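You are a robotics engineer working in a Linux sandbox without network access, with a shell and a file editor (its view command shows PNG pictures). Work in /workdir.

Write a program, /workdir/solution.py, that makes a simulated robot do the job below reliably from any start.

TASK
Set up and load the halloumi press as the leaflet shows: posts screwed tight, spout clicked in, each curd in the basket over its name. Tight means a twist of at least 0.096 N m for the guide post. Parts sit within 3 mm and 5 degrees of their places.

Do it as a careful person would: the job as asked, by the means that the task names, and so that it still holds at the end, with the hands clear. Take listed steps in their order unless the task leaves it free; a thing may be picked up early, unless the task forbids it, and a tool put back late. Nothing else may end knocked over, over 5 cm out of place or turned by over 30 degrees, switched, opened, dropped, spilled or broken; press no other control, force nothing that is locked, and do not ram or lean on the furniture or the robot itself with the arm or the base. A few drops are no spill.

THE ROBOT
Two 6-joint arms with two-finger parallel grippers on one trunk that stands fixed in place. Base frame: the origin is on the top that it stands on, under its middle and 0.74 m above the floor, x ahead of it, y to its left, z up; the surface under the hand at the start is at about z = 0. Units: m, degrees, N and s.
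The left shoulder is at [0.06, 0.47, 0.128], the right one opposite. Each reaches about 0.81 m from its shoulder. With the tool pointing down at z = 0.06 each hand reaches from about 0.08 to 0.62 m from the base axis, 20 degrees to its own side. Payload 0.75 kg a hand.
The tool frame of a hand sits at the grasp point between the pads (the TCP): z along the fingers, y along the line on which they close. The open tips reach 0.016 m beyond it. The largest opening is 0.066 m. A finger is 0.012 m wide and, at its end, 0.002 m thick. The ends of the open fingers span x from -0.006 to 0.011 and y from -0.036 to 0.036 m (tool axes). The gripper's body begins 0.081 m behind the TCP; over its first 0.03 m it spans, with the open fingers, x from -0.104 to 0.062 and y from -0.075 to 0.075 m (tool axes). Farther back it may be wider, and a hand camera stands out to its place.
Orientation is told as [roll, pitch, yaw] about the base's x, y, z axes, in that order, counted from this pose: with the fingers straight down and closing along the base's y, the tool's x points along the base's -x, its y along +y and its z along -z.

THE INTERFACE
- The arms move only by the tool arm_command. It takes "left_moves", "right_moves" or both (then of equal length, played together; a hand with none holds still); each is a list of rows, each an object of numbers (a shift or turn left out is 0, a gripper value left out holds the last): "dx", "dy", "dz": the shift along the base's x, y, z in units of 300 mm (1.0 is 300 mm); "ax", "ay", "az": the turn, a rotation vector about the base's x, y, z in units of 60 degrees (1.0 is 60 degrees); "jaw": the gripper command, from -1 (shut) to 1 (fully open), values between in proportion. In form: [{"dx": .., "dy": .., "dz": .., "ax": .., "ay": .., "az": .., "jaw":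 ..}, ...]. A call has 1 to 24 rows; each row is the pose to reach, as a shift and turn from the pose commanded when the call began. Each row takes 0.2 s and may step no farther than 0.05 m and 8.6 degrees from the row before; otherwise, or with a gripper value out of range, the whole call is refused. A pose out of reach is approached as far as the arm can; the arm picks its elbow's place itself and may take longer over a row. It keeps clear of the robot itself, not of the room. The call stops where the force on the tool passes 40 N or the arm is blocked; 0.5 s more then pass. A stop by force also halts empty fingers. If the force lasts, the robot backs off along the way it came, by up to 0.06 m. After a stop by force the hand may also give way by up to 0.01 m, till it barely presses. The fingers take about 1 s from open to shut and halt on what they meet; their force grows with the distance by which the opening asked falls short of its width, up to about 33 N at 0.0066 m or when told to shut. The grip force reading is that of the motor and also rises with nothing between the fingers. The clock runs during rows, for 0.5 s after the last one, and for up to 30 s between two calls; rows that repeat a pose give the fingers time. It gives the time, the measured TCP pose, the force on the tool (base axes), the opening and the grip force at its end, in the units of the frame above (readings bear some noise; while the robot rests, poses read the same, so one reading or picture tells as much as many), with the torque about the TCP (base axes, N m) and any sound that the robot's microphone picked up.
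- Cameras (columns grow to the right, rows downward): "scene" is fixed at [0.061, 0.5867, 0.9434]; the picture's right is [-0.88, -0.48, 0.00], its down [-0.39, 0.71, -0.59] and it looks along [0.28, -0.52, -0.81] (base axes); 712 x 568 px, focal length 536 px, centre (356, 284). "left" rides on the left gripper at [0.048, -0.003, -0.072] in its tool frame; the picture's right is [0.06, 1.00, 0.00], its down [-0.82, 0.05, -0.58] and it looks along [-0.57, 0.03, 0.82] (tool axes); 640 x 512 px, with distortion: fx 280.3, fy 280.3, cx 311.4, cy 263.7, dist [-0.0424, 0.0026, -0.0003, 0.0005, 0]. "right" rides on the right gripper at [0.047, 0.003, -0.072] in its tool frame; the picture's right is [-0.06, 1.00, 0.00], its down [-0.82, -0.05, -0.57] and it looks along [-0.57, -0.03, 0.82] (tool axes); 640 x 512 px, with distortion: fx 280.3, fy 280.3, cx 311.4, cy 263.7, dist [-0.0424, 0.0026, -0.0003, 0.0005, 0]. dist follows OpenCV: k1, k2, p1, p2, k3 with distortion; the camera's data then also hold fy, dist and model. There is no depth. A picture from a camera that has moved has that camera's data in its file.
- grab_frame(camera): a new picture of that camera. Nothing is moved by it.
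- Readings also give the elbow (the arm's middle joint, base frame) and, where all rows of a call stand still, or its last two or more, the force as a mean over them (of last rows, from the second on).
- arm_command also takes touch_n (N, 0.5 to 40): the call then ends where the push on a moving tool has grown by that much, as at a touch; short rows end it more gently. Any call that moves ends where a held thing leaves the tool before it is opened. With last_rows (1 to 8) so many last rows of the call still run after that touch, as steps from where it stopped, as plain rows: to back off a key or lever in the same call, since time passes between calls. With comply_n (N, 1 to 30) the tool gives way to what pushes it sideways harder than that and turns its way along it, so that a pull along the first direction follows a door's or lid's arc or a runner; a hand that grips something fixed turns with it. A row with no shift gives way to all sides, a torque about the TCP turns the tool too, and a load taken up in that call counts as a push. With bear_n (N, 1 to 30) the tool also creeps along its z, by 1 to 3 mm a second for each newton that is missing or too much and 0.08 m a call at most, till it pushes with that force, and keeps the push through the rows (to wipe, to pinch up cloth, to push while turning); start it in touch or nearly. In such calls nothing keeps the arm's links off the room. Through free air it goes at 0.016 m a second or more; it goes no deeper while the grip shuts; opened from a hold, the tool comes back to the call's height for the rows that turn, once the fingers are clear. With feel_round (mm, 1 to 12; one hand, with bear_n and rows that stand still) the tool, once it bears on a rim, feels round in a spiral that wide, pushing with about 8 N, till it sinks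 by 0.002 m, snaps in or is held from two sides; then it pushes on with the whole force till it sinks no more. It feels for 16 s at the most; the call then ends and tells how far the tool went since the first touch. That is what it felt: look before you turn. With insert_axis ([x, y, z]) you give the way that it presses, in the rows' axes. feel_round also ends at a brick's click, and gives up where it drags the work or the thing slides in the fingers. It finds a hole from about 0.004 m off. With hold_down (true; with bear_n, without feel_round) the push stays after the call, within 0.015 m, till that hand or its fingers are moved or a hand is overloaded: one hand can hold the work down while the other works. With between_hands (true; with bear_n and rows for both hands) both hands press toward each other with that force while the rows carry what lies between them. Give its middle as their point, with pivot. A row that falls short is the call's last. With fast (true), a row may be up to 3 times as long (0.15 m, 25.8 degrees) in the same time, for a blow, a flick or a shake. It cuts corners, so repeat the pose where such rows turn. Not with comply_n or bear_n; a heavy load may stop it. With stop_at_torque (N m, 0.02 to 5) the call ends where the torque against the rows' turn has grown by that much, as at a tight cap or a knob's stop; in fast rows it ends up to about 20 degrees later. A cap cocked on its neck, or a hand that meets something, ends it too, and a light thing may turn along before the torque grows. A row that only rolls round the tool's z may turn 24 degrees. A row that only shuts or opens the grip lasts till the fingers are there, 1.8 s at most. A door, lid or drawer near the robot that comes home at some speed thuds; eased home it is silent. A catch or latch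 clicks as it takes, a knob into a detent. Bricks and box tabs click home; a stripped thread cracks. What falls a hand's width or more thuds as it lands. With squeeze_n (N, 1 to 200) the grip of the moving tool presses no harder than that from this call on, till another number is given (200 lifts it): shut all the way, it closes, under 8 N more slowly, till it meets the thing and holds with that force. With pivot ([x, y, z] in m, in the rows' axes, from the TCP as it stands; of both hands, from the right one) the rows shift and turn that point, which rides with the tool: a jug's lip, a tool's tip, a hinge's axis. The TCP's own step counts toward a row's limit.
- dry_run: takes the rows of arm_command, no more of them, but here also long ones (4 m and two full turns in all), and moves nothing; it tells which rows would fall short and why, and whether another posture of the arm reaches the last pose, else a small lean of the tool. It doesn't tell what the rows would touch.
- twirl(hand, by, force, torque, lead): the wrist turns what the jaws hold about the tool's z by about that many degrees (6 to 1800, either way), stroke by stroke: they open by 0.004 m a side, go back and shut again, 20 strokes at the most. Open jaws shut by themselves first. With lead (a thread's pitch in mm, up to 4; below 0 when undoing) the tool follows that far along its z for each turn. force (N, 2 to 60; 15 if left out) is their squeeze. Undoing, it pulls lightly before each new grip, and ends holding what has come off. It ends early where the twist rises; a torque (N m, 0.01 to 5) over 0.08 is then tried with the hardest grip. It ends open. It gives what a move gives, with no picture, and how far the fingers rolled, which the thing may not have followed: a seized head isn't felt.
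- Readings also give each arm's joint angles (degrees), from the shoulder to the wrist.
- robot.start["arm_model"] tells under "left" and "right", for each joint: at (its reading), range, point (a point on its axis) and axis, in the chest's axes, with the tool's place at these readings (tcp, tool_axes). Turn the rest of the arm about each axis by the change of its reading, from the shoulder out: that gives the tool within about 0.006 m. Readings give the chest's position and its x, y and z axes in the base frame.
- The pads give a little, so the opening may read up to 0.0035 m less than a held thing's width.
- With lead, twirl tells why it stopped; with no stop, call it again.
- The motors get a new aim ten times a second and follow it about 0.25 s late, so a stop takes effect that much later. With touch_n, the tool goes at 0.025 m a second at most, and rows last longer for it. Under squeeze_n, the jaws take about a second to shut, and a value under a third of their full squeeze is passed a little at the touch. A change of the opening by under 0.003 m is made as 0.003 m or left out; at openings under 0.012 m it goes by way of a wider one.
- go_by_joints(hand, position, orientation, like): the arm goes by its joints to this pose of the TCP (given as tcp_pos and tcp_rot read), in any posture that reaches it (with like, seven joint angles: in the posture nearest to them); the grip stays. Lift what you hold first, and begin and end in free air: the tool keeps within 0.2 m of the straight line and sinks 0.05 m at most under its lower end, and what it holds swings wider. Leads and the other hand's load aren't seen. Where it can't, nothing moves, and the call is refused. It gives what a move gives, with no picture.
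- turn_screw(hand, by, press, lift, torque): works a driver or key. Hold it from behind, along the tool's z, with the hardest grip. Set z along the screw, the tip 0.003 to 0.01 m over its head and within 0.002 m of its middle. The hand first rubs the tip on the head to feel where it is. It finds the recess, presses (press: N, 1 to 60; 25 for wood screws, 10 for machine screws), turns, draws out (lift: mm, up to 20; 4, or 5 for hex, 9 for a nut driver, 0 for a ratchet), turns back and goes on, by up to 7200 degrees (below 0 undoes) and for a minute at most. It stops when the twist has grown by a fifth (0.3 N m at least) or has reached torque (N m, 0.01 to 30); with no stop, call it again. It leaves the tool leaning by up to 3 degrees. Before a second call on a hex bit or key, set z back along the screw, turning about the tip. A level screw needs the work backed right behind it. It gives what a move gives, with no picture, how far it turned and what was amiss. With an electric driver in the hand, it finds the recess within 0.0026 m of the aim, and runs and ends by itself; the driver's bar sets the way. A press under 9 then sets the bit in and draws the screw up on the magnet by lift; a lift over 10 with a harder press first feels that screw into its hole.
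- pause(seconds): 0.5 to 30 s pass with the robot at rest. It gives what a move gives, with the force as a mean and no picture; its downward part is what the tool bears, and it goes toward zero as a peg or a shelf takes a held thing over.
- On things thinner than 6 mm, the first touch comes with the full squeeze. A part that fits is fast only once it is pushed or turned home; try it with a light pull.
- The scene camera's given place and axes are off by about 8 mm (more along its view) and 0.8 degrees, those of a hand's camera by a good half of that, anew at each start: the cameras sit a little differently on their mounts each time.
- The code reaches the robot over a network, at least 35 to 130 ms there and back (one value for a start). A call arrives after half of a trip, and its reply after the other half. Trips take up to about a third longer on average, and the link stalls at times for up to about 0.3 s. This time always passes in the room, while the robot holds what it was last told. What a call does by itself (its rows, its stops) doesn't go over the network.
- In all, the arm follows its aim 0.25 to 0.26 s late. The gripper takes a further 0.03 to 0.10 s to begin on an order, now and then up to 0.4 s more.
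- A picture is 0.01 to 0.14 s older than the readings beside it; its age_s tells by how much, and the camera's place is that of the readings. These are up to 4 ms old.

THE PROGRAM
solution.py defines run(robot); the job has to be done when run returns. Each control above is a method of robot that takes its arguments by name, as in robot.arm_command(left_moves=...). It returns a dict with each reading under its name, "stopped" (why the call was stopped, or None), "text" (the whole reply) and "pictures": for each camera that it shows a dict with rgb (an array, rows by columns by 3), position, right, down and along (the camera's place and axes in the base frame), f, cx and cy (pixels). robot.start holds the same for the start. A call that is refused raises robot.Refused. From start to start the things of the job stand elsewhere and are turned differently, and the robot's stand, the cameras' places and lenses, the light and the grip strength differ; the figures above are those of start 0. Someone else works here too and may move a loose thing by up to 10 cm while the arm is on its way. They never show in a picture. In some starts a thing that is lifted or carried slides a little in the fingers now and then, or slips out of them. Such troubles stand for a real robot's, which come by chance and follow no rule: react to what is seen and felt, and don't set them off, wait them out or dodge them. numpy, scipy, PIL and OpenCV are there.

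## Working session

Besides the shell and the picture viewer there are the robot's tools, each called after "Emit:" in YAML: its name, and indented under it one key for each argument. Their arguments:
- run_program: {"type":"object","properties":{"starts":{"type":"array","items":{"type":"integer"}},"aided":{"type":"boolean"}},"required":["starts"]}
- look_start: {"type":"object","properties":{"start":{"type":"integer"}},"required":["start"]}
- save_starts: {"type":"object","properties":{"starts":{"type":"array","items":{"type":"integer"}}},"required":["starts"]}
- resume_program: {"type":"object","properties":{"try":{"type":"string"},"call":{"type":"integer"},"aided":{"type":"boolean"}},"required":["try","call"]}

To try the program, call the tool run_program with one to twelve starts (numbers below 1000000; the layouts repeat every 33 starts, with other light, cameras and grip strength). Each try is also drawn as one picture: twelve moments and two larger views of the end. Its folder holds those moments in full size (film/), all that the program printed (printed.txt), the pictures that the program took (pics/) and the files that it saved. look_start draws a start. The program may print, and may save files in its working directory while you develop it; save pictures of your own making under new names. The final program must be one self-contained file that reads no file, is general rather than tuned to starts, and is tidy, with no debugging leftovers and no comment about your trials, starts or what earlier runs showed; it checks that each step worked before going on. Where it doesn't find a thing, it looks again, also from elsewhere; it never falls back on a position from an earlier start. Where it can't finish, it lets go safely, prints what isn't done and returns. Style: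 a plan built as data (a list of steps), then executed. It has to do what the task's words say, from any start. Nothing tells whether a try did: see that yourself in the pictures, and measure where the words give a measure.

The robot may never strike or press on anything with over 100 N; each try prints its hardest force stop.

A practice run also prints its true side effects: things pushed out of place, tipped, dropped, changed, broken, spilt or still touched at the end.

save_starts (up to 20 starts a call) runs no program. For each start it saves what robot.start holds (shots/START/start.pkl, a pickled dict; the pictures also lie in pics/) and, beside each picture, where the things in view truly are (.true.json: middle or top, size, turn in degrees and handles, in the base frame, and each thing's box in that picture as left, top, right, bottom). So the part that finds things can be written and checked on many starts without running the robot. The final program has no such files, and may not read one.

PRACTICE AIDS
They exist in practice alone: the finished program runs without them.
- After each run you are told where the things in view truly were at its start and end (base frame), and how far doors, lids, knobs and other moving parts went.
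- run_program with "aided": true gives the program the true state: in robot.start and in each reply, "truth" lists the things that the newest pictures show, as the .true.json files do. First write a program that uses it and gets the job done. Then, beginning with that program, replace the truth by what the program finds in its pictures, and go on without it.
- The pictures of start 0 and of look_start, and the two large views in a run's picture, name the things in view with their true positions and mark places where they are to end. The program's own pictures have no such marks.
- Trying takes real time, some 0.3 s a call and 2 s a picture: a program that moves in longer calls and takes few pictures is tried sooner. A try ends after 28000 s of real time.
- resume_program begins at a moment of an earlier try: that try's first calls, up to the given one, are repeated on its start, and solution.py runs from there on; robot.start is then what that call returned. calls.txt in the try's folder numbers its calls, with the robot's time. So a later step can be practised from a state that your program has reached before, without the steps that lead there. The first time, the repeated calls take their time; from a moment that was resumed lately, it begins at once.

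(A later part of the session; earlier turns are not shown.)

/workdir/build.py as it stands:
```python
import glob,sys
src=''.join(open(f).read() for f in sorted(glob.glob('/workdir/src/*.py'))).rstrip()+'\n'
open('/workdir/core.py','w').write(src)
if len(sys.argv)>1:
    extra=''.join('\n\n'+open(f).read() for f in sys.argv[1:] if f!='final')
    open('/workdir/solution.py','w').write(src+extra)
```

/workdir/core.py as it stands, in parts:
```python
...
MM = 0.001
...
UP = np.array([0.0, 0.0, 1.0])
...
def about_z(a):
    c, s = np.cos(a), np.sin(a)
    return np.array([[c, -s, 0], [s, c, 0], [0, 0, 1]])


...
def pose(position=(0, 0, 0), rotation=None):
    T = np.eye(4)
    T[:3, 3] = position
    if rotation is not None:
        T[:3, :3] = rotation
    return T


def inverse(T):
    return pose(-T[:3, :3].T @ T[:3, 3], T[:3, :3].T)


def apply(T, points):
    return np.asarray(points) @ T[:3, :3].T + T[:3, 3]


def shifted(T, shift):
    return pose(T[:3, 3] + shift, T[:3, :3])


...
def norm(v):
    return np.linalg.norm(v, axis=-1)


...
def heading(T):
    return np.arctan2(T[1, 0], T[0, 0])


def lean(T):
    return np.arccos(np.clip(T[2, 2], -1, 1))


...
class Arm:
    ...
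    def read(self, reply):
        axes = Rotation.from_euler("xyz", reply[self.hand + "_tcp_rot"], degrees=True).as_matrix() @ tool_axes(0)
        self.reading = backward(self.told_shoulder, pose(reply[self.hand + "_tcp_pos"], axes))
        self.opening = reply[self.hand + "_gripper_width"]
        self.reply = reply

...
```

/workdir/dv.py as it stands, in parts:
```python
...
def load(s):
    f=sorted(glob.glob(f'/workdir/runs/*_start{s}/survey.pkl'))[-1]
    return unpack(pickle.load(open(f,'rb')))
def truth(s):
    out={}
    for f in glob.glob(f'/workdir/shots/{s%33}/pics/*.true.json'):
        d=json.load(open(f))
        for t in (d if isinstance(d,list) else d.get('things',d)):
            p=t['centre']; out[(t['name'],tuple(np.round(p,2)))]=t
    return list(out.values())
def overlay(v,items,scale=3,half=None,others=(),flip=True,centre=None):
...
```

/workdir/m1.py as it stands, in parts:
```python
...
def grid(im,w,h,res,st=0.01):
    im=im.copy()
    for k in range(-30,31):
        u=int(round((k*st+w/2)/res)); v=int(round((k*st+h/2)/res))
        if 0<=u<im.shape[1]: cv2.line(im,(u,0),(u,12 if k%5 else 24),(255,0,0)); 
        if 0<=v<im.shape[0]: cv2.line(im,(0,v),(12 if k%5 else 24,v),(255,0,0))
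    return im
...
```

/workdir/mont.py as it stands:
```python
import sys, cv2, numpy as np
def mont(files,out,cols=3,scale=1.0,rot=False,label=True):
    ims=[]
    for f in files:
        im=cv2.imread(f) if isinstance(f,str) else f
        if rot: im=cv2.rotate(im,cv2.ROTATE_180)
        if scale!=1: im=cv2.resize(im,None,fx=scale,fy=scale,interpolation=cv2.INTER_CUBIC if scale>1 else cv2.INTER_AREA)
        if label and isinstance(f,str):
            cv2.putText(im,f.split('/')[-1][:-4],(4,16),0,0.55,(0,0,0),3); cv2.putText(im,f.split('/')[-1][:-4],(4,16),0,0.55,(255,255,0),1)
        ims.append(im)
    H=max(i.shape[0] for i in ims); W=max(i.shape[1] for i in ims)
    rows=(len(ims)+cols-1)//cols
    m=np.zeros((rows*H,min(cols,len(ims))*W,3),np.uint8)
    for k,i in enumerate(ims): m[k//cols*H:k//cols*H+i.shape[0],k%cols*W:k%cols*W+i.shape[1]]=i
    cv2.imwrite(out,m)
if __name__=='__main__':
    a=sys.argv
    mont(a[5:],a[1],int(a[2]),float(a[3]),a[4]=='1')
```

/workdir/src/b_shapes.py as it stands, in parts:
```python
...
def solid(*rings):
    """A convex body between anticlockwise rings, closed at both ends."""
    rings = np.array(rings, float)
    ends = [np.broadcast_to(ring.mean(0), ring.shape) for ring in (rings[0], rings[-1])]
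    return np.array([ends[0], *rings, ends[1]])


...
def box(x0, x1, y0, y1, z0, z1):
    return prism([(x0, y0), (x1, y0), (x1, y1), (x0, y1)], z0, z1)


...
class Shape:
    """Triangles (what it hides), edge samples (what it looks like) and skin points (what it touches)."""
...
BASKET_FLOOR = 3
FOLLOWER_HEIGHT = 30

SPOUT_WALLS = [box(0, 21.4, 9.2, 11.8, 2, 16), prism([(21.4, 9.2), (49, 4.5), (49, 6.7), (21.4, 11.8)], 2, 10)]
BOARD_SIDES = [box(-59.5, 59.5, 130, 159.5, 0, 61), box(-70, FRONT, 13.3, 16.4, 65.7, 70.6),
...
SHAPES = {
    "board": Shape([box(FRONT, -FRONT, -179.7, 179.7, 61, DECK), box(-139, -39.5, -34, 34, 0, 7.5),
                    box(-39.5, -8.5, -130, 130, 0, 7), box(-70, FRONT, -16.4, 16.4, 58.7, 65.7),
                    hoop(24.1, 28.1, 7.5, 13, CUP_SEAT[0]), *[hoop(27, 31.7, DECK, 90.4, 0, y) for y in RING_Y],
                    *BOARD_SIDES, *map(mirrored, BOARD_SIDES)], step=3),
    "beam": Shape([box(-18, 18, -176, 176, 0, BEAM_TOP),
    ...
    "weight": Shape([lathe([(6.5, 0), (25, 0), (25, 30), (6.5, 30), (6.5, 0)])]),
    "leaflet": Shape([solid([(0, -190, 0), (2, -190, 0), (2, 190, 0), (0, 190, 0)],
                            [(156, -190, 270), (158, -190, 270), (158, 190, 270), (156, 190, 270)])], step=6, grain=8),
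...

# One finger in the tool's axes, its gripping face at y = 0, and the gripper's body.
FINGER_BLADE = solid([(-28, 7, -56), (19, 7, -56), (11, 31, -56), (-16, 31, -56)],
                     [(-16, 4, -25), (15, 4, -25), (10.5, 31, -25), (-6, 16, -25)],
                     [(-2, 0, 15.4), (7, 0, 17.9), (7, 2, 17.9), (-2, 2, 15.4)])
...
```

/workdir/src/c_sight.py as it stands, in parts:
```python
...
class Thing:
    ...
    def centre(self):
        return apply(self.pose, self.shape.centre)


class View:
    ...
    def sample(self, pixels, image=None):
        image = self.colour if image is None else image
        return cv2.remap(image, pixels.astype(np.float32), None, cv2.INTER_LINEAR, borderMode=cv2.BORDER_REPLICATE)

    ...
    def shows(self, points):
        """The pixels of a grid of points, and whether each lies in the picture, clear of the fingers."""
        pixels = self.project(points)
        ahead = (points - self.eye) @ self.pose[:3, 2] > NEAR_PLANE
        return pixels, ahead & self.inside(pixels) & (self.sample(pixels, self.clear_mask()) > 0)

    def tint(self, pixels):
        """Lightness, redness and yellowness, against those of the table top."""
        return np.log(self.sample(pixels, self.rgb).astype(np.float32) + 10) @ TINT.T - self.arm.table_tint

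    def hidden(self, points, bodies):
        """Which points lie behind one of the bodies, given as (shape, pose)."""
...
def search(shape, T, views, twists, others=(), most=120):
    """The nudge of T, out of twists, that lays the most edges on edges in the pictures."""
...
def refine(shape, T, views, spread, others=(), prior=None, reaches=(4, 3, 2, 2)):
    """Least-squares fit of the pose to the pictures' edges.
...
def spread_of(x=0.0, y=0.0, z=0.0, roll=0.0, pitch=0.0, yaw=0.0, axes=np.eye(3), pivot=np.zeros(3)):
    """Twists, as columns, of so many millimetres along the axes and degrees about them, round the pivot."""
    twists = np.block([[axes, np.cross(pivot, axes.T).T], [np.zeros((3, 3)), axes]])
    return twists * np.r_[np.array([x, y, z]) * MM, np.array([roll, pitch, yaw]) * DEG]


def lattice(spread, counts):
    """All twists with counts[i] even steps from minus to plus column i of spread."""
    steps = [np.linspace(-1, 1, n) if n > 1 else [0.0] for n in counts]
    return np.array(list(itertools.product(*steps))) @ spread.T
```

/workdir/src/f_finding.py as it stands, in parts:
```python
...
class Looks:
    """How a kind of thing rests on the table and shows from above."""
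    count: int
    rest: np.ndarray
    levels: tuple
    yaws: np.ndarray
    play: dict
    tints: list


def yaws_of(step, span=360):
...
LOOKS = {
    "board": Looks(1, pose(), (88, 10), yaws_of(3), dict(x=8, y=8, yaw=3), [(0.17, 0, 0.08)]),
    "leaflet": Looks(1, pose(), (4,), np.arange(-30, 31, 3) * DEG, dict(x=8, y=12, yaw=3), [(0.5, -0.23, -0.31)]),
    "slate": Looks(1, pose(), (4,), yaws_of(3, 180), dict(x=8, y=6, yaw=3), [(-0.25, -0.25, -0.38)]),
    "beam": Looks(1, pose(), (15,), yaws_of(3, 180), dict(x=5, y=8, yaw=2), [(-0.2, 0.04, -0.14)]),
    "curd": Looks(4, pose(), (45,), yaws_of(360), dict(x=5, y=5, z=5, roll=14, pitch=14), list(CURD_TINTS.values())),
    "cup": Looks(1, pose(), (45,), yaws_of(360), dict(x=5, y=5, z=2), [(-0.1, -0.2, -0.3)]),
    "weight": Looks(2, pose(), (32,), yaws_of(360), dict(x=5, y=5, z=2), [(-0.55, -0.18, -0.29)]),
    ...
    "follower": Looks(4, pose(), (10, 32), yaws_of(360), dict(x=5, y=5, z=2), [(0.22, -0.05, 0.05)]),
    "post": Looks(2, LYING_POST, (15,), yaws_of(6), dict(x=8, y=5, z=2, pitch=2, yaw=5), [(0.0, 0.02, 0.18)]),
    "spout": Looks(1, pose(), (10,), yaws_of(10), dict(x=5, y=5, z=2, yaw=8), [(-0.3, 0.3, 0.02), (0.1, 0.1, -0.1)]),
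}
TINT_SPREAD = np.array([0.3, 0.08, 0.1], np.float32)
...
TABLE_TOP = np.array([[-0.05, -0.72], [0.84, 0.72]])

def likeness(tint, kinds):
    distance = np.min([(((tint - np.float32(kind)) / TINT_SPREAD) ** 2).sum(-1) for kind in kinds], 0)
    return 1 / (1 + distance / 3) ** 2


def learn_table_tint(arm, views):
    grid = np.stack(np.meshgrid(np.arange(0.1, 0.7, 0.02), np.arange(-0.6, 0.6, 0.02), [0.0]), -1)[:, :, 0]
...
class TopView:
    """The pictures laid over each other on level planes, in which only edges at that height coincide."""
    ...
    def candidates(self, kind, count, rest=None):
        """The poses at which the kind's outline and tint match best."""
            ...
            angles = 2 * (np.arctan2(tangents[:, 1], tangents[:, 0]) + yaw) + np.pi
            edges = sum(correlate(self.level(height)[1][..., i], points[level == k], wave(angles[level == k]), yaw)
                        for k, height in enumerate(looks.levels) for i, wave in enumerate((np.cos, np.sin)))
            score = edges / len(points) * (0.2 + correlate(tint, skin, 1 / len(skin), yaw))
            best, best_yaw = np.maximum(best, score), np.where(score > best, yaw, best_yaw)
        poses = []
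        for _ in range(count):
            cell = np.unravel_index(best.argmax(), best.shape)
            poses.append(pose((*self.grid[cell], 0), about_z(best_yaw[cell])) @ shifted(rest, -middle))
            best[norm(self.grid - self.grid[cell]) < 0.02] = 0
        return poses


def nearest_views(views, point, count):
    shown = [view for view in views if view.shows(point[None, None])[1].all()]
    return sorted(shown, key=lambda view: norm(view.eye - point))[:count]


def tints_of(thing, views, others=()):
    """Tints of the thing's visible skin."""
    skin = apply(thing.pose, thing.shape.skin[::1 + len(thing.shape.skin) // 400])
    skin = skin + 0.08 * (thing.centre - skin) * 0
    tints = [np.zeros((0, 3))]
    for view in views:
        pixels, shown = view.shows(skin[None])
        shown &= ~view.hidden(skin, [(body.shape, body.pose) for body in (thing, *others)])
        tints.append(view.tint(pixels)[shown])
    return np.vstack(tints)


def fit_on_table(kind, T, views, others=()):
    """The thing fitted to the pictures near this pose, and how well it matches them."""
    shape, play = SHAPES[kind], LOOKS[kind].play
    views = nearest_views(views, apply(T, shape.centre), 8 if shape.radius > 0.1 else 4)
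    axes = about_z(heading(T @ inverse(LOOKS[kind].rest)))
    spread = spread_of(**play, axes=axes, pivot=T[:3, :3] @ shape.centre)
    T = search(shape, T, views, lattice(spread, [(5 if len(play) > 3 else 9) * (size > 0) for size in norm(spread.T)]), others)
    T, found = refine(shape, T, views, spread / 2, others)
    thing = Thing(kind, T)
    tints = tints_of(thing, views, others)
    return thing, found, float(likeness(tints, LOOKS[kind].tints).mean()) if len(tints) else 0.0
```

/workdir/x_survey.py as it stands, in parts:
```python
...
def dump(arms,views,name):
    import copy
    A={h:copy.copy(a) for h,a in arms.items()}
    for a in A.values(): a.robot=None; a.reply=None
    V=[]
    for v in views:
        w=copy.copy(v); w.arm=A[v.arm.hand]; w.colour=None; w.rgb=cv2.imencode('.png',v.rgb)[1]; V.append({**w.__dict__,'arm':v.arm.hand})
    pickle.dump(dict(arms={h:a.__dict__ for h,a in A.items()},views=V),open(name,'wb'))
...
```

View /workdir/v/m.png

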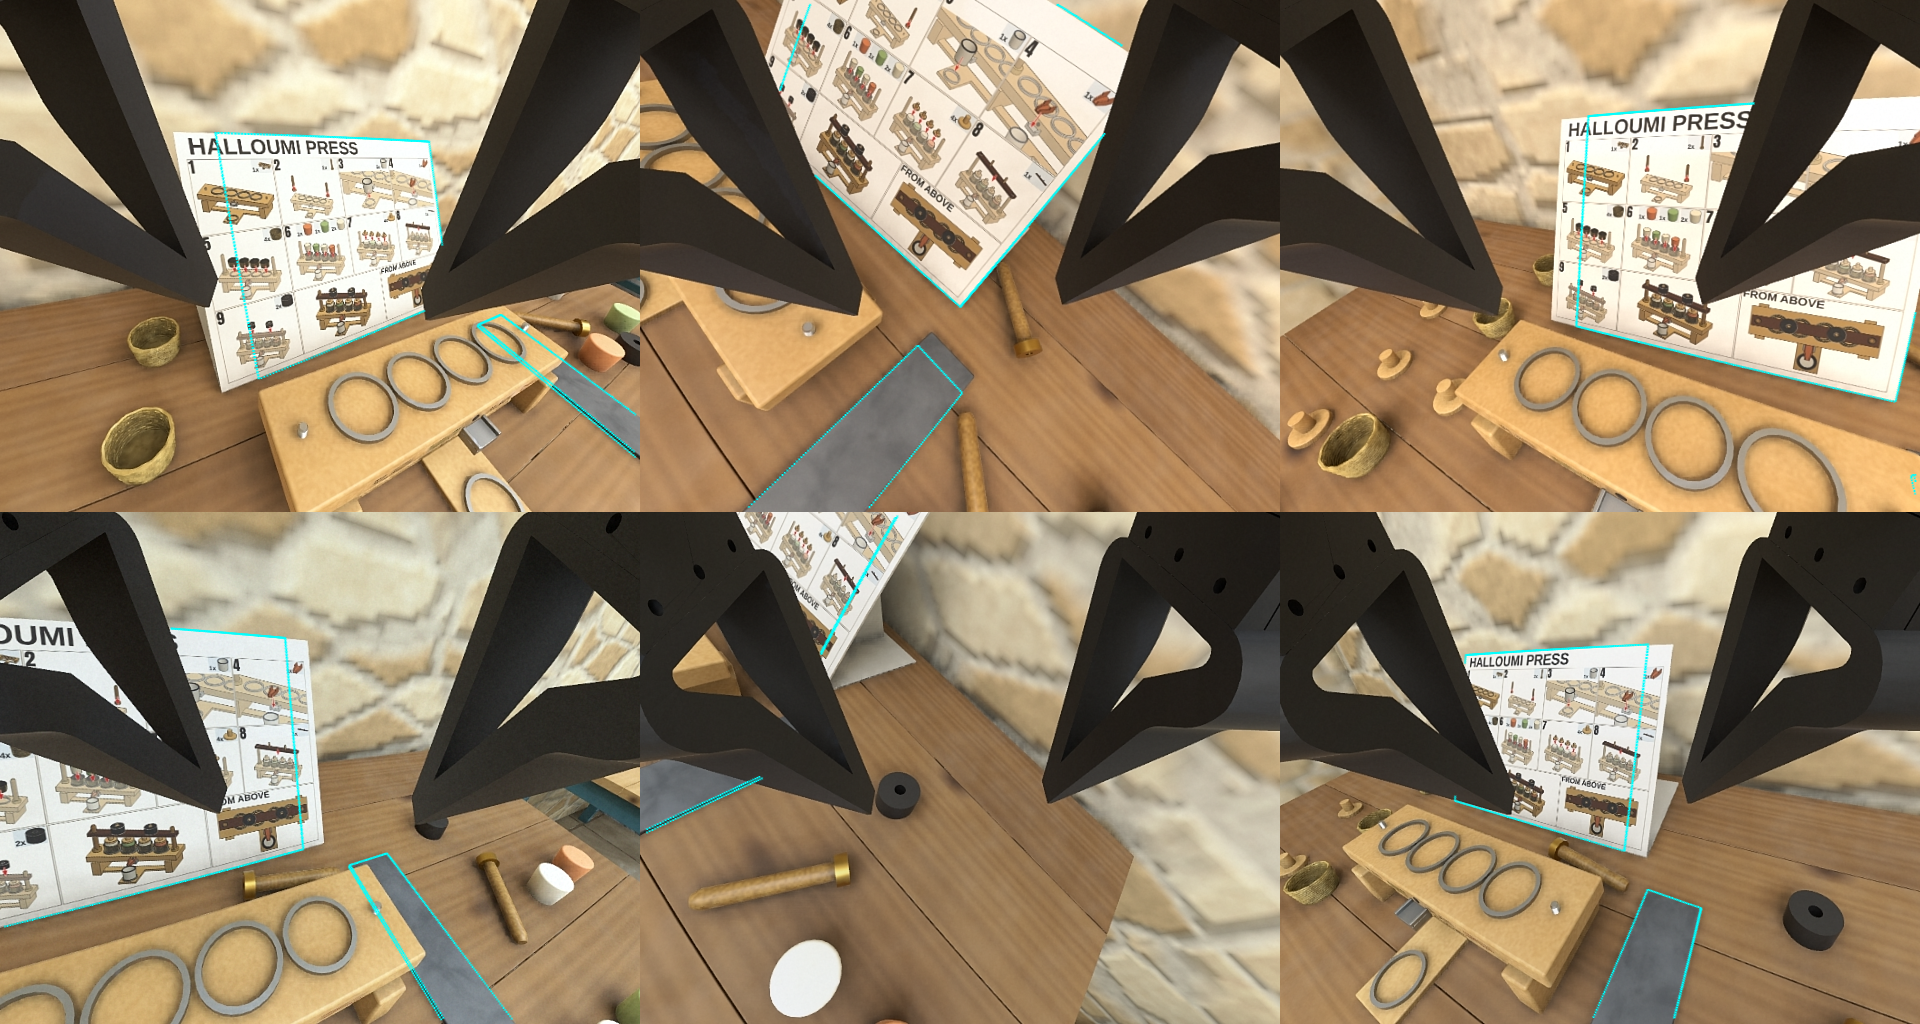

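```bash
cd /workdir && python3 - <<'EOF'
s=open('src/b_shapes.py').read()
a=s.index('    "leaflet": Shape'); b=s.index('}\n\n# One finger')
s=s[:a]+'''    "leaflet": Shape([solid([(0, -210, 4), (3, -210, 4), (3, 210, 4), (0, 210, 4)],
                            [(148, -210, 266), (151, -210, 266), (151, 210, 266), (148, 210, 266)]),
                      box(3, 160, -210, 210, 0, 4)], step=6, grain=6),
    "slate": Shape([box(-165, 165, -33.6, 33.6, 0, SLATE_TOP)], step=4, grain=4),
'''+s[b:]
s=s.replace("FOLLOWER_HEIGHT = 30\n","FOLLOWER_HEIGHT = 30\nSLATE_TOP = 5.3\n")
open('src/b_shapes.py','w').write(s)
s=open('src/f_finding.py').read()
a=s.index('def tints_of')
s=s[:a]+'''def tints_of(thing, views, others=()):
    """Tints of the thing's skin where the pictures show it, and whether each is washed out."""
    skin = apply(thing.pose, thing.shape.skin[::1 + len(thing.shape.skin) // 400])
    tints, washed_out = [np.zeros((0, 3))], [np.zeros(0, bool)]
    for view in views:
        pixels, shown = view.shows(skin[None])
        shown &= ~view.hidden(skin, [(body.shape, body.pose) for body in (thing, *others)])
        tints.append(view.tint(pixels)[shown])
        washed_out.append(view.sample(pixels, view.rgb)[shown].max(1) > 250)
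    return np.vstack(tints), np.concatenate(washed_out)


def fit_on_table(kind, T, views, others=()):
    """The thing fitted to the pictures near this pose, and how well it matches them."""
    shape, looks = SHAPES[kind], LOOKS[kind]
    views = nearest_views(views, apply(T, shape.centre), 8 if shape.radius > 0.1 else 4)
    spread = spread_of(**looks.play, axes=about_z(heading(T @ inverse(looks.rest))), pivot=T[:3, :3] @ shape.centre)
    steps = [(5 if len(looks.play) > 3 else 9) * (size > 0) for size in norm(spread.T)]
    T = search(shape, T, views, lattice(spread, steps), others)
    T, found = refine(shape, T, views, spread / 2, others)
    thing = Thing(kind, T)
    tints = tints_of(thing, views, others)[0]
    return thing, found * (0.7 + likeness(tints, looks.tints).mean()) if len(tints) else 0.0


def overlaps(thing, other):
    """Whether the two would take up much the same place on the table."""
    if "slate" in (thing.kind, other.kind) or norm(thing.centre - other.centre) > thing.shape.radius + other.shape.radius:
        return False
    small, large = sorted((thing, other), key=lambda body: body.shape.radius)
    gaps = cKDTree(apply(large.pose, large.shape.skin)[:, :2]).query(apply(small.pose, small.shape.skin)[:, :2])[0]
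    return np.mean(gaps < 3 * MM) > 0.4


def find_things(views, wanted, known, area=TABLE_TOP):
    """Looks for the wanted numbers of each kind among the known things. Gives those that it is sure of."""
    screens = [thing for thing in known if thing.kind in ("board", "leaflet")]
    top, fits, found = TopView(views, area, screens), [], []
    for kind, count in wanted.items():
        for T in top.candidates(kind, count + 4):
            on_slate = any(slate.kind == "slate" and (np.abs(apply(inverse(slate.pose), T[:3, 3])) < slate.shape.skin.max(0) + [0, 0, 1]).all()
                           for slate in known)
            fits.append(fit_on_table(kind, shifted(T, on_slate * SLATE_TOP * MM * UP), views, screens))
    for thing, merit in sorted(fits, key=lambda fit: -fit[1]):
        taken = sum(other.kind == thing.kind for other in found) == wanted[thing.kind]
        if merit > LOOKS[thing.kind].least and not taken and not any(overlaps(thing, other) for other in (*known, *found)):
            found.append(thing)
            thing.merit = merit
        elif not any(overlaps(thing, other) for other in (*known, *found)):
            REJECTED.append((thing.kind, merit))
    return found
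REJECTED = []
'''
s=s.replace("    tints: list\n","    tints: list\n    least: float = 0.3\n")
s=s.replace("dict(x=5, y=5, z=2)","dict(x=5, y=5)").replace("dict(x=5, y=5, z=2, yaw=8)","dict(x=5, y=5, yaw=8)").replace("z=2, pitch=2, yaw=5","z=1, pitch=1, yaw=5")
open('src/f_finding.py','w').write(s)
EOF
python3 build.py; cat > t_det.py <<'EOF'
from dv import *
import sys
K={'draining board':'board','whey cup':'cup','rush basket':'basket','plain curd':'curd','mint curd':'curd','chilli curd':'curd','curd follower':'follower','press beam':'beam','press weight':'weight','whey spout':'spout','guide post':'post'}
for st in map(int,sys.argv[1:]):
    A,V=load(st); TR=truth(st); t0=time.time(); REJECTED.clear()
    for a in A.values(): a.table_tint=np.zeros(3,np.float32); learn_table_tint(a,[v for v in V if v.arm is a])
    known=find_things(V,dict(board=1,leaflet=1,slate=1),[])
    known+=find_things(V,{k:L.count for k,L in LOOKS.items() if k not in('board','leaflet','slate')},known)
    miss=[x['name'] for x in TR if min([norm(np.array(x['centre'])[:2]-t.centre[:2]) for t in known if t.kind==K[x['name']]]+[1])>.016]
    print(st,'%.0fs'%(time.time()-t0),'MISS' if miss else '',*miss,' '.join('%s %d %.2f/%.2f'%(k[:4],sum(t.kind==k for t in known),min([t.merit for t in known if t.kind==k]+[9]),max([m for kk,m in REJECTED if kk==k]+[0])) for k in LOOKS),flush=True)
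    pickle.dump([(t.kind,t.pose) for t in known],open(f'v/things{st}.pkl','wb'))
EOF
(OMP_NUM_THREADS=1 python3 t_det.py 0 1 2 3 5 7 9 > v/o1.txt 2>&1 &  OMP_NUM_THREADS=1 python3 t_det.py 11 14 17 20 24 28 32 > v/o2.txt 2>&1; wait); cat v/o1.txt v/o2.txt
```

```text
0 23s  boar 1 1.03/0.00 leaf 1 0.90/0.00 slat 1 0.90/0.82 beam 1 0.92/0.00 curd 4 0.70/0.00 cup 1 1.05/0.00 weig 2 1.06/0.00 bask 4 0.77/0.00 foll 4 0.84/0.00 post 2 0.90/0.00 spou 1 0.77/0.40
1 24s  boar 1 0.98/0.00 leaf 1 0.90/0.00 slat 1 1.02/0.88 beam 1 0.95/0.00 curd 4 0.74/0.00 cup 1 0.93/0.00 weig 2 0.92/0.30 bask 4 0.73/0.00 foll 4 0.99/0.30 post 2 0.85/0.00 spou 1 0.73/0.36
2 24s  boar 1 0.80/0.00 leaf 1 0.81/0.00 slat 1 0.79/0.74 beam 1 0.87/0.00 curd 4 0.73/0.00 cup 1 0.78/0.00 weig 2 0.78/0.00 bask 4 0.66/0.00 foll 4 0.80/0.00 post 2 0.93/0.00 spou 1 0.53/0.45
3 23s  boar 1 0.96/0.00 leaf 1 0.94/0.00 slat 1 1.05/0.99 beam 1 0.86/0.00 curd 4 0.69/0.00 cup 1 0.98/0.00 weig 2 0.98/0.00 bask 4 0.76/0.00 foll 4 0.89/0.00 post 2 0.99/0.00 spou 1 0.79/0.38
5 24s  boar 1 1.00/0.00 leaf 1 0.61/0.00 slat 1 0.86/0.82 beam 1 0.99/0.00 curd 4 0.69/0.00 cup 1 1.10/0.00 weig 2 1.02/0.00 bask 4 0.82/0.00 foll 4 0.72/0.00 post 2 0.93/0.00 spou 1 0.64/0.42
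7 24s  boar 1 0.74/0.00 leaf 1 0.59/0.00 slat 1 0.86/0.78 beam 1 0.79/0.00 curd 4 0.62/0.00 cup 1 0.81/0.00 weig 2 0.68/0.00 bask 4 0.66/0.00 foll 4 0.84/0.22 post 2 0.89/0.00 spou 1 0.71/0.46
9 23s  boar 1 0.77/0.00 leaf 1 0.80/0.00 slat 1 0.99/0.98 beam 1 0.84/0.00 curd 4 0.62/0.00 cup 1 1.04/0.00 weig 2 0.94/0.00 bask 4 0.72/0.00 foll 4 0.81/0.31 post 2 1.09/0.00 spou 1 0.71/0.39
11 23s  boar 1 1.05/0.00 leaf 1 0.86/0.00 slat 1 1.07/0.99 beam 1 1.00/0.00 curd 4 0.76/0.00 cup 1 1.06/0.00 weig 2 1.03/0.31 bask 4 0.76/0.00 foll 4 0.91/0.00 post 2 0.87/0.00 spou 1 0.85/0.39
14 24s  boar 1 0.76/0.00 leaf 1 0.78/0.00 slat 1 0.69/0.68 beam 1 0.70/0.00 curd 4 0.73/0.00 cup 1 0.98/0.00 weig 2 0.79/0.00 bask 4 0.69/0.00 foll 4 0.88/0.00 post 2 0.82/0.00 spou 1 0.70/0.38
17 24s  boar 1 0.76/0.00 leaf 1 0.69/0.00 slat 1 1.09/0.97 beam 1 0.88/0.00 curd 4 0.67/0.00 cup 1 0.90/0.00 weig 2 0.99/0.00 bask 4 0.67/0.00 foll 4 0.80/0.00 post 2 0.93/0.00 spou 1 0.49/0.41
20 24s  boar 1 0.85/0.00 leaf 1 0.83/0.00 slat 1 0.72/0.64 beam 1 0.89/0.00 curd 4 0.72/0.00 cup 1 0.96/0.00 weig 2 0.96/0.00 bask 4 0.65/0.00 foll 4 0.94/0.00 post 2 0.83/0.00 spou 1 0.72/0.48
24 24s  boar 1 0.99/0.00 leaf 1 0.70/0.00 slat 1 1.16/0.98 beam 1 0.99/0.00 curd 4 0.72/0.00 cup 1 0.85/0.00 weig 2 1.00/0.00 bask 4 0.75/0.00 foll 4 0.84/0.00 post 2 0.99/0.00 spou 1 0.71/0.44
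28 24s  boar 1 0.91/0.00 leaf 1 0.52/0.00 slat 1 0.84/0.81 beam 1 0.95/0.00 curd 4 0.55/0.00 cup 1 1.02/0.00 weig 2 1.06/0.00 bask 4 0.79/0.00 foll 4 0.88/0.00 post 2 0.85/0.00 spou 1 0.70/0.57
32 24s  boar 1 0.95/0.00 leaf 1 1.11/0.00 slat 1 0.83/0.74 beam 1 0.97/0.00 curd 4 0.74/0.00 cup 1 0.94/0.00 weig 2 0.96/0.00 bask 4 0.64/0.00 foll 4 0.98/0.31 post 2 0.95/0.00 spou 1 0.63/0.39
```

```bash
cd /workdir && cat > t_show.py <<'EOF'
from dv import *
import sys
kind=sys.argv[1]; half=int(sys.argv[2]); sc=float(sys.argv[3]); ims=[]
for st in [0,1,2,3,5,7,9,11,14,17,20,24,28,32]:
    A,V=load(st); TH=[Thing(*t) for t in pickle.load(open(f'v/things{st}.pkl','rb'))]
    for a in A.values(): a.table_tint=np.zeros(3,np.float32); learn_table_tint(a,[v for v in V if v.arm is a])
    for t in TH:
        if t.kind!=kind: continue
        vs=nearest_views(V,t.centre,4); ti,w=tints_of(t,vs); print(st,t.centre,'%.0f'%np.degrees(lean(t.pose)),*np.percentile(ti,[20,50,80],axis=0).T,w.mean().round(2))
        for v in vs[:int(sys.argv[4])]:
            im=overlay(v,[(t.shape,t.pose)],sc,half or None); cv2.putText(im,str(st),(3,14),0,.5,(255,255,255)); ims.append(im)
mont(ims,'v/m.png',int(sys.argv[5]))
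EOF
python3 t_show.py spout 40 3 2 8
```

```text
0 [0.19 0.06 0.01] 0 [-0.26  0.22  0.4 ] [-0.13  0.02  0.27] [-0.13 -0.04  0.15] 0.26
1 [0.37 0.45 0.01] 0 [-0.6  -0.45 -0.34] [0.25 0.33 0.43] [0.13 0.19 0.25] 0.0
2 [0.49 0.28 0.01] 0 [-0.78 -0.57 -0.17] [0.09 0.31 0.41] [0.12 0.21 0.35] 0.0
3 [0.27 0.07 0.01] 0 [-0.64 -0.5  -0.11] [0.09 0.29 0.39] [0.03 0.17 0.26] 0.08
5 [0.12 0.01 0.01] 0 [-0.64  0.02  0.41] [-0.19  0.09  0.31] [-0.23  0.    0.19] 0.2
7 [0.43 0.29 0.01] 0 [-0.48 -0.33 -0.06] [0.05 0.25 0.35] [0.04 0.13 0.27] 0.17
9 [ 0.12 -0.18  0.01] 0 [-0.22  0.12  0.38] [-0.2  -0.01  0.11] [-0.23 -0.08 -0.  ] 0.25
11 [0.28 0.42 0.01] 0 [-0.6  -0.32 -0.12] [0.21 0.32 0.44] [0.07 0.15 0.25] 0.04
14 [0.46 0.38 0.01] 0 [-0.75 -0.53 -0.37] [0.22 0.31 0.39] [0.11 0.19 0.31] 0.0
17 [0.22 0.13 0.01] 0 [-0.45 -0.24  0.01] [-0.02  0.    0.03] [-0.06 -0.03  0.01] 0.0
20 [0.3  0.3  0.01] 0 [-0.67 -0.35 -0.16] [0.19 0.29 0.41] [0.06 0.15 0.3 ] 0.0
24 [ 0.29 -0.02  0.01] 0 [-0.55 -0.38 -0.2 ] [0.28 0.38 0.47] [0.15 0.22 0.3 ] 0.0
28 [0.34 0.31 0.01] 0 [-0.64 -0.45 -0.29] [0.23 0.33 0.43] [0.1  0.18 0.31] 0.0
32 [0.24 0.32 0.01] 0 [-0.52 -0.19  0.1 ] [0.14 0.24 0.34] [0.03 0.11 0.21] 0.01
```

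View /workdir/v/m.png

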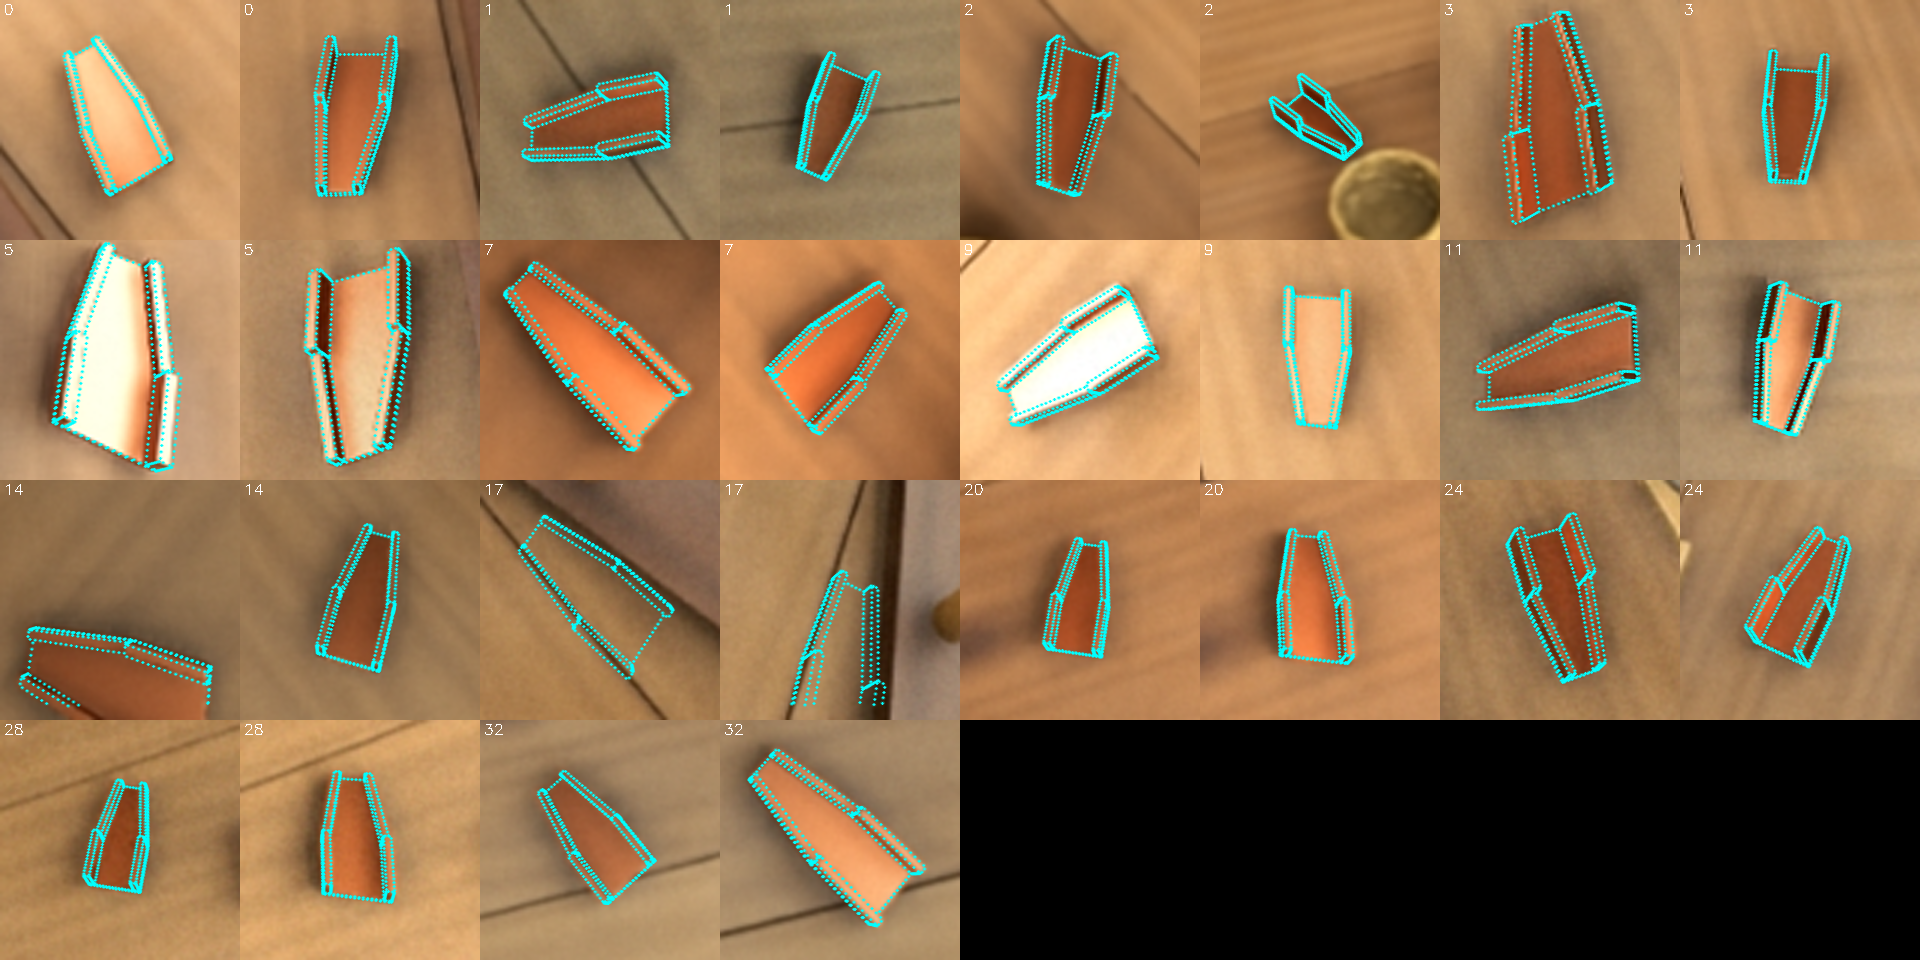

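```bash
cd /workdir && python3 - <<'EOF'
s=open('src/f_finding.py').read()
s=s.replace("[(-0.3, 0.3, 0.02), (0.1, 0.1, -0.1)]","\n                   [(-0.5, 0.36, 0.2), (-0.2, 0.25, 0.1), (0.3, 0.15, 0.0), (0.45, -0.15, -0.2)]")
s=s.replace('''            poses.append(pose((*self.grid[cell], 0), about_z(best_yaw[cell])) @ shifted(rest, -middle))
''','''            for flip in (0, np.pi)[:1 + (looks.yaws[-1] > np.pi)]:
                poses.append(pose((*self.grid[cell], 0), about_z(best_yaw[cell] + flip)) @ shifted(rest, -middle))
''')
s=s.replace("dict(x=8, y=12, yaw=3)","dict(x=8, y=30, yaw=3)")
s=s.replace('''def likeness(tint, kinds):
    distance = np.min([(((tint - np.float32(kind)) / TINT_SPREAD) ** 2).sum(-1) for kind in kinds], 0)
    return 1 / (1 + distance / 3) ** 2
''','''def likeness(tint, kinds):
    """From 0 to 1: how like one of these tints, and how unlike the table's, each tint is."""
    own, table = [np.min([(((tint - np.float32(kind)) / TINT_SPREAD) ** 2).sum(-1) for kind in group], 0)
                  for group in (kinds, [(-0.15, 0, 0), (0.1, 0, 0)])]
    return (table + 0.2) / (table + 0.6) / (1 + own / 4) ** 2
''')
open('src/f_finding.py','w').write(s)
EOF
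python3 build.py; (OMP_NUM_THREADS=1 python3 t_det.py 0 1 2 3 5 7 9 > v/o1.txt 2>&1 &  OMP_NUM_THREADS=1 python3 t_det.py 11 14 17 20 24 28 32 > v/o2.txt 2>&1; wait); cat v/o1.txt v/o2.txt;  python3 t_show.py curd 40 2 1 12 | awk '{print}' | cut -c1-120
```

```text
0 27s  boar 1 0.94/0.00 leaf 1 0.95/0.00 slat 1 0.93/0.85 beam 1 0.91/0.00 curd 4 0.72/0.00 cup 1 1.09/0.00 weig 2 1.08/0.00 bask 4 0.77/0.00 foll 4 0.80/0.00 post 2 0.89/0.00 spou 1 1.00/0.00
1 25s  boar 1 0.90/0.00 leaf 1 0.96/0.00 slat 1 1.05/0.91 beam 1 0.93/0.00 curd 4 0.77/0.00 cup 1 0.96/0.00 weig 2 0.99/0.31 bask 4 0.73/0.00 foll 4 0.91/0.00 post 2 0.83/0.00 spou 1 1.04/0.42
2 25s  boar 1 0.74/0.00 leaf 1 0.83/0.00 slat 1 0.82/0.77 beam 1 0.85/0.00 curd 4 0.72/0.00 cup 1 0.81/0.00 weig 2 0.81/0.00 bask 4 0.67/0.00 foll 4 0.74/0.00 post 2 0.92/0.00 spou 1 0.82/0.00
3 24s  boar 1 0.88/0.00 leaf 1 1.05/0.00 slat 1 1.07/1.01 beam 1 0.85/0.00 curd 4 0.70/0.00 cup 1 1.02/0.00 weig 2 1.03/0.00 bask 4 0.76/0.00 foll 4 0.82/0.00 post 2 0.98/0.00 spou 1 1.09/0.25
5 24s  boar 1 0.91/0.00 leaf 1 0.62/0.00 slat 1 0.89/0.85 beam 1 0.97/0.00 curd 4 0.70/0.00 cup 1 1.14/0.00 weig 2 1.06/0.00 bask 4 0.82/0.00 foll 4 0.68/0.00 post 2 0.92/0.00 spou 1 0.82/0.55
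7 24s  boar 1 0.73/0.00 leaf 1 0.66/0.00 slat 1 0.90/0.81 beam 1 0.79/0.00 curd 4 0.65/0.00 cup 1 0.86/0.00 weig 2 0.70/0.00 bask 4 0.67/0.00 foll 4 0.81/0.00 post 2 0.91/0.00 spou 1 0.99/0.49
9 22s  boar 1 0.74/0.00 leaf 1 0.83/0.00 slat 1 1.02/1.02 beam 1 0.82/0.00 curd 4 0.65/0.00 cup 1 1.08/0.00 weig 2 0.98/0.00 bask 4 0.72/0.00 foll 4 0.75/0.00 post 2 1.06/0.00 spou 1 0.80/0.45
11 26s  boar 1 0.96/0.00 leaf 1 0.89/0.00 slat 1 1.11/1.03 beam 1 0.97/0.00 curd 4 0.79/0.00 cup 1 1.11/0.00 weig 2 1.06/0.32 bask 4 0.77/0.00 foll 4 0.82/0.00 post 2 0.85/0.00 spou 1 1.09/0.38
14 25s MISS draining board boar 1 0.72/0.00 leaf 1 0.78/0.00 slat 1 0.71/0.70 beam 1 0.70/0.00 curd 4 0.72/0.00 cup 1 1.02/0.00 weig 2 0.81/0.00 bask 4 0.69/0.00 foll 4 0.81/0.77 post 2 0.82/0.00 spou 1 0.98/0.53
17 24s  boar 1 0.72/0.00 leaf 1 0.76/0.00 slat 1 1.12/1.00 beam 1 0.87/0.00 curd 4 0.69/0.00 cup 1 0.93/0.00 weig 2 1.02/0.00 bask 4 0.67/0.00 foll 4 0.73/0.00 post 2 0.92/0.00 spou 1 0.78/0.53
20 25s  boar 1 0.79/0.00 leaf 1 0.90/0.00 slat 1 0.75/0.66 beam 1 0.86/0.00 curd 4 0.71/0.00 cup 1 1.00/0.00 weig 2 0.99/0.00 bask 4 0.65/0.00 foll 4 0.86/0.00 post 2 0.81/0.00 spou 1 0.94/0.00
24 24s  boar 1 0.92/0.00 leaf 1 0.80/0.00 slat 1 1.20/1.01 beam 1 0.97/0.00 curd 4 0.75/0.00 cup 1 0.88/0.00 weig 2 1.04/0.00 bask 4 0.76/0.00 foll 4 0.78/0.00 post 2 0.98/0.00 spou 1 1.00/0.38
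28 23s  boar 1 0.85/0.00 leaf 1 0.56/0.00 slat 1 0.86/0.84 beam 1 0.93/0.00 curd 4 0.55/0.00 cup 1 1.06/0.00 weig 2 1.08/0.00 bask 4 0.79/0.00 foll 4 0.83/0.00 post 2 0.83/0.00 spou 1 0.95/0.28
32 24s  boar 1 0.89/0.00 leaf 1 1.14/0.00 slat 1 0.85/0.77 beam 1 0.94/0.00 curd 4 0.75/0.00 cup 1 0.98/0.00 weig 2 0.99/0.00 bask 4 0.65/0.00 foll 4 0.89/0.00 post 2 0.93/0.00 spou 1 0.79/0.53
0 [ 0.72 -0.4   0.02] 6 [0.18 0.39 0.61] [-0.25 -0.17 -0.13] [-0.28 -0.22 -0.18] 0.29
0 [ 0.47 -0.4   0.02] 4 [-0.16  0.05  0.37] [-0.04  0.1   0.16] [-0.05  0.02  0.07] 0.01
0 [ 0.28 -0.38  0.02] 1 [0.07 0.42 0.6 ] [-0.26 -0.18 -0.1 ] [-0.35 -0.23 -0.11] 0.1
0 [ 0.16 -0.3   0.02] 8 [-0.1   0.25  0.55] [-0.28 -0.25 -0.18] [-0.14  0.    0.11] 0.09
1 [ 0.55 -0.2   0.03] 1 [0.21 0.42 0.62] [-0.23 -0.2  -0.16] [-0.28 -0.24 -0.2 ] 0.0
1 [ 0.71 -0.36  0.02] 6 [-0.09  0.14  0.38] [0.05 0.13 0.17] [0.01 0.05 0.09] 0.07
1 [ 0.28 -0.19  0.03] 1 [0.15 0.39 0.64] [-0.23 -0.19 -0.16] [-0.3  -0.24 -0.2 ] 0.09
1 [ 0.11 -0.14  0.02] 1 [-0.16  0.22  0.61] [-0.28 -0.22 -0.16] [-0.14  0.02  0.13] 0.08
2 [ 0.48 -0.26  0.03] 0 [0.18 0.41 0.6 ] [-0.25 -0.2  -0.16] [-0.28 -0.25 -0.2 ] 0.34
2 [ 0.62 -0.31  0.02] 0 [0.19 0.43 0.66] [-0.23 -0.17 -0.13] [-0.25 -0.21 -0.16] 0.2
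2 [ 0.38 -0.5   0.02] 2 [-0.09  0.28  0.55] [-0.32 -0.27 -0.2 ] [-0.03  0.01  0.09] 0.08
2 [ 0.31 -0.29  0.02] 13 [-0.1   0.2   0.48] [-0.07  0.05  0.16] [-0.09 -0.02  0.07] 0.39
3 [ 0.53 -0.57  0.02] 0 [0.18 0.42 0.51] [-0.26 -0.21 -0.12] [-0.35 -0.25 -0.17] 0.46
3 [ 0.41 -0.59  0.02] 5 [0.03 0.31 0.48] [-0.27 -0.26 -0.21] [-0.22 -0.07  0.05] 0.4
3 [ 0.4  -0.43  0.02] 2 [-0.15  0.15  0.37] [-0.18  0.05  0.15] [-0.1   0.    0.07] 0.31
3 [ 0.15 -0.24  0.03] 7 [0.05 0.38 0.51] [-0.26 -0.19 -0.06] [-0.35 -0.24 -0.04] 0.44
5 [ 0.58 -0.39  0.02] 1 [0.16 0.38 0.55] [-0.26 -0.17 -0.12] [-0.32 -0.21 -0.16] 0.01
5 [ 0.25 -0.31  0.02] 1 [0.14 0.39 0.58] [-0.26 -0.19 -0.12] [-0.35 -0.24 -0.15] 0.05
5 [ 0.08 -0.14  0.02] 2 [-0.25  0.07  0.53] [-0.27 -0.21 -0.14] [-0.2   0.04  0.16] 0.07
5 [ 0.34 -0.35  0.02] 1 [-0.04  0.2   0.43] [-0.14 -0.    0.14] [-0.11 -0.02  0.07] 0.0
7 [ 0.66 -0.23  0.02] 1 [0.1  0.19 0.19] [-0.14 -0.14 -0.08] [-0.38 -0.37 -0.19] 0.83
7 [ 0.51 -0.27  0.02] 1 [0.13 0.19 0.19] [-0.14 -0.14 -0.11] [-0.38 -0.37 -0.22] 0.86
7 [ 0.13 -0.    0.02] 2 [-0.29  0.    0.21] [-0.14  0.03  0.23] [-0.34  0.01  0.13] 0.55
7 [ 0.37 -0.42  0.02] 0 [-0.17  0.13  0.25] [-0.28 -0.14 -0.12] [-0.28 -0.04  0.09] 0.49
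9 [ 0.32 -0.33  0.03] 0 [0.2  0.41 0.43] [-0.28 -0.28 -0.19] [-0.4  -0.34 -0.23] 0.67
9 [ 0.46 -0.58  0.02] 1 [0.14 0.35 0.43] [-0.28 -0.23 -0.12] [-0.4  -0.26 -0.17] 0.55
9 [ 0.21 -0.42  0.02] 1 [-0.2   0.17  0.41] [-0.28 -0.08  0.18] [-0.3  -0.07  0.12] 0.48
9 [ 0.17 -0.3   0.02] 2 [-0.07  0.25  0.43] [-0.28 -0.25 -0.17] [-0.39 -0.05  0.1 ] 0.38
11 [ 0.27 -0.26  0.02] 1 [0.03 0.26 0.53] [-0.29 -0.26 -0.21] [-0.07 -0.01  0.05] 0.1
11 [ 0.42 -0.32  0.02] 1 [0.22 0.57 0.67] [-0.21 -0.18 -0.13] [-0.3  -0.25 -0.17] 0.25
11 [ 0.43 -0.41  0.02] 0 [-0.03  0.22  0.48] [-0.03  0.08  0.15] [-0.03  0.02  0.08] 0.28
11 [ 0.28 -0.18  0.02] 2 [0.13 0.42 0.67] [-0.21 -0.16 -0.12] [-0.3  -0.2  -0.12] 0.3
14 [ 0.72 -0.46  0.02] 7 [0.08 0.31 0.63] [-0.21 -0.17 -0.13] [-0.25 -0.21 -0.16] 0.1
14 [ 0.65 -0.38  0.02] 7 [0.13 0.35 0.62] [-0.2  -0.16 -0.12] [-0.25 -0.2  -0.15] 0.11
14 [ 0.33 -0.39  0.02] 0 [-0.02  0.25  0.56] [-0.3  -0.26 -0.19] [-0.05  0.    0.07] 0.09
14 [ 0.59 -0.46  0.02] 5 [-0.17  0.05  0.36] [0.07 0.12 0.18] [0.02 0.06 0.1 ] 0.03
17 [ 0.67 -0.34  0.02] 6 [0.18 0.38 0.66] [-0.22 -0.17 -0.13] [-0.25 -0.21 -0.16] 0.03
17 [ 0.5  -0.32  0.02] 0 [0.21 0.44 0.7 ] [-0.24 -0.18 -0.13] [-0.27 -0.22 -0.16] 0.03
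17 [ 0.22 -0.2   0.03] 1 [-0.14  0.11  0.52] [-0.02  0.07  0.16] [-0.09 -0.02  0.06] 0.01
17 [ 0.18 -0.12  0.02] 1 [-0.22  0.25  0.6 ] [-0.32 -0.26 -0.17] [-0.07  0.01  0.13] 0.0
20 [ 0.72 -0.29  0.02] 6 [0.03 0.28 0.6 ] [-0.23 -0.17 -0.12] [-0.26 -0.22 -0.16] 0.02
20 [ 0.49 -0.46  0.02] 2 [0.   0.23 0.52] [-0.32 -0.3  -0.22] [-0.03 -0.    0.04] 0.05
20 [ 0.43 -0.27  0.03] 0 [0.16 0.46 0.64] [-0.25 -0.22 -0.17] [-0.3  -0.26 -0.21] 0.21
20 [ 0.27 -0.35  0.02] 1 [-0.21  0.17  0.45] [-0.07  0.06  0.18] [-0.09 -0.01  0.09] 0.06
24 [ 0.26 -0.33  0.03] 19 [0.2  0.44 0.64] [-0.25 -0.21 -0.16] [-0.33 -0.25 -0.19] 0.29
24 [ 0.53 -0.45  0.02] 1 [0.19 0.43 0.65] [-0.25 -0.17 -0.12] [-0.31 -0.22 -0.15] 0.36
24 [ 0.44 -0.42  0.02] 1 [-0.09  0.11  0.42] [-0.02  0.1   0.16] [-0.04  0.03  0.08] 0.29
24 [ 0.13 -0.18  0.02] 2 [-0.15  0.23  0.59] [-0.29 -0.23 -0.16] [-0.12 -0.    0.12] 0.15
28 [ 0.56 -0.39  0.02] 1 [0.12 0.33 0.57] [-0.28 -0.17 -0.13] [-0.33 -0.23 -0.17] 0.0
28 [ 0.09 -0.02  0.02] 1 [-0.23  0.11  0.49] [-0.29 -0.24 -0.15] [-0.19  0.01  0.16] 0.0
28 [ 0.37 -0.2   0.03] 2 [0.08 0.39 0.62] [-0.28 -0.21 -0.16] [-0.36 -0.27 -0.22] 0.0
28 [ 0.2  -0.27  0.02] 1 [-0.17  0.18  0.47] [-0.15  0.07  0.19] [-0.15  0.01  0.11] 0.0
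32 [ 0.6  -0.48  0.02] 1 [0.17 0.41 0.68] [-0.27 -0.17 -0.13] [-0.23 -0.2  -0.14] 0.31
32 [ 0.61 -0.33  0.02] 0 [0.14 0.4  0.66] [-0.25 -0.17 -0.12] [-0.22 -0.2  -0.13] 0.32
32 [ 0.36 -0.32  0.03] 1 [0.04 0.28 0.53] [-0.33 -0.29 -0.19] [-0.07 -0.01  0.04] 0.09
32 [ 0.44 -0.37  0.02] 0 [-0.13  0.23  0.45] [-0.02  0.09  0.15] [-0.01  0.03  0.07] 0.31
```

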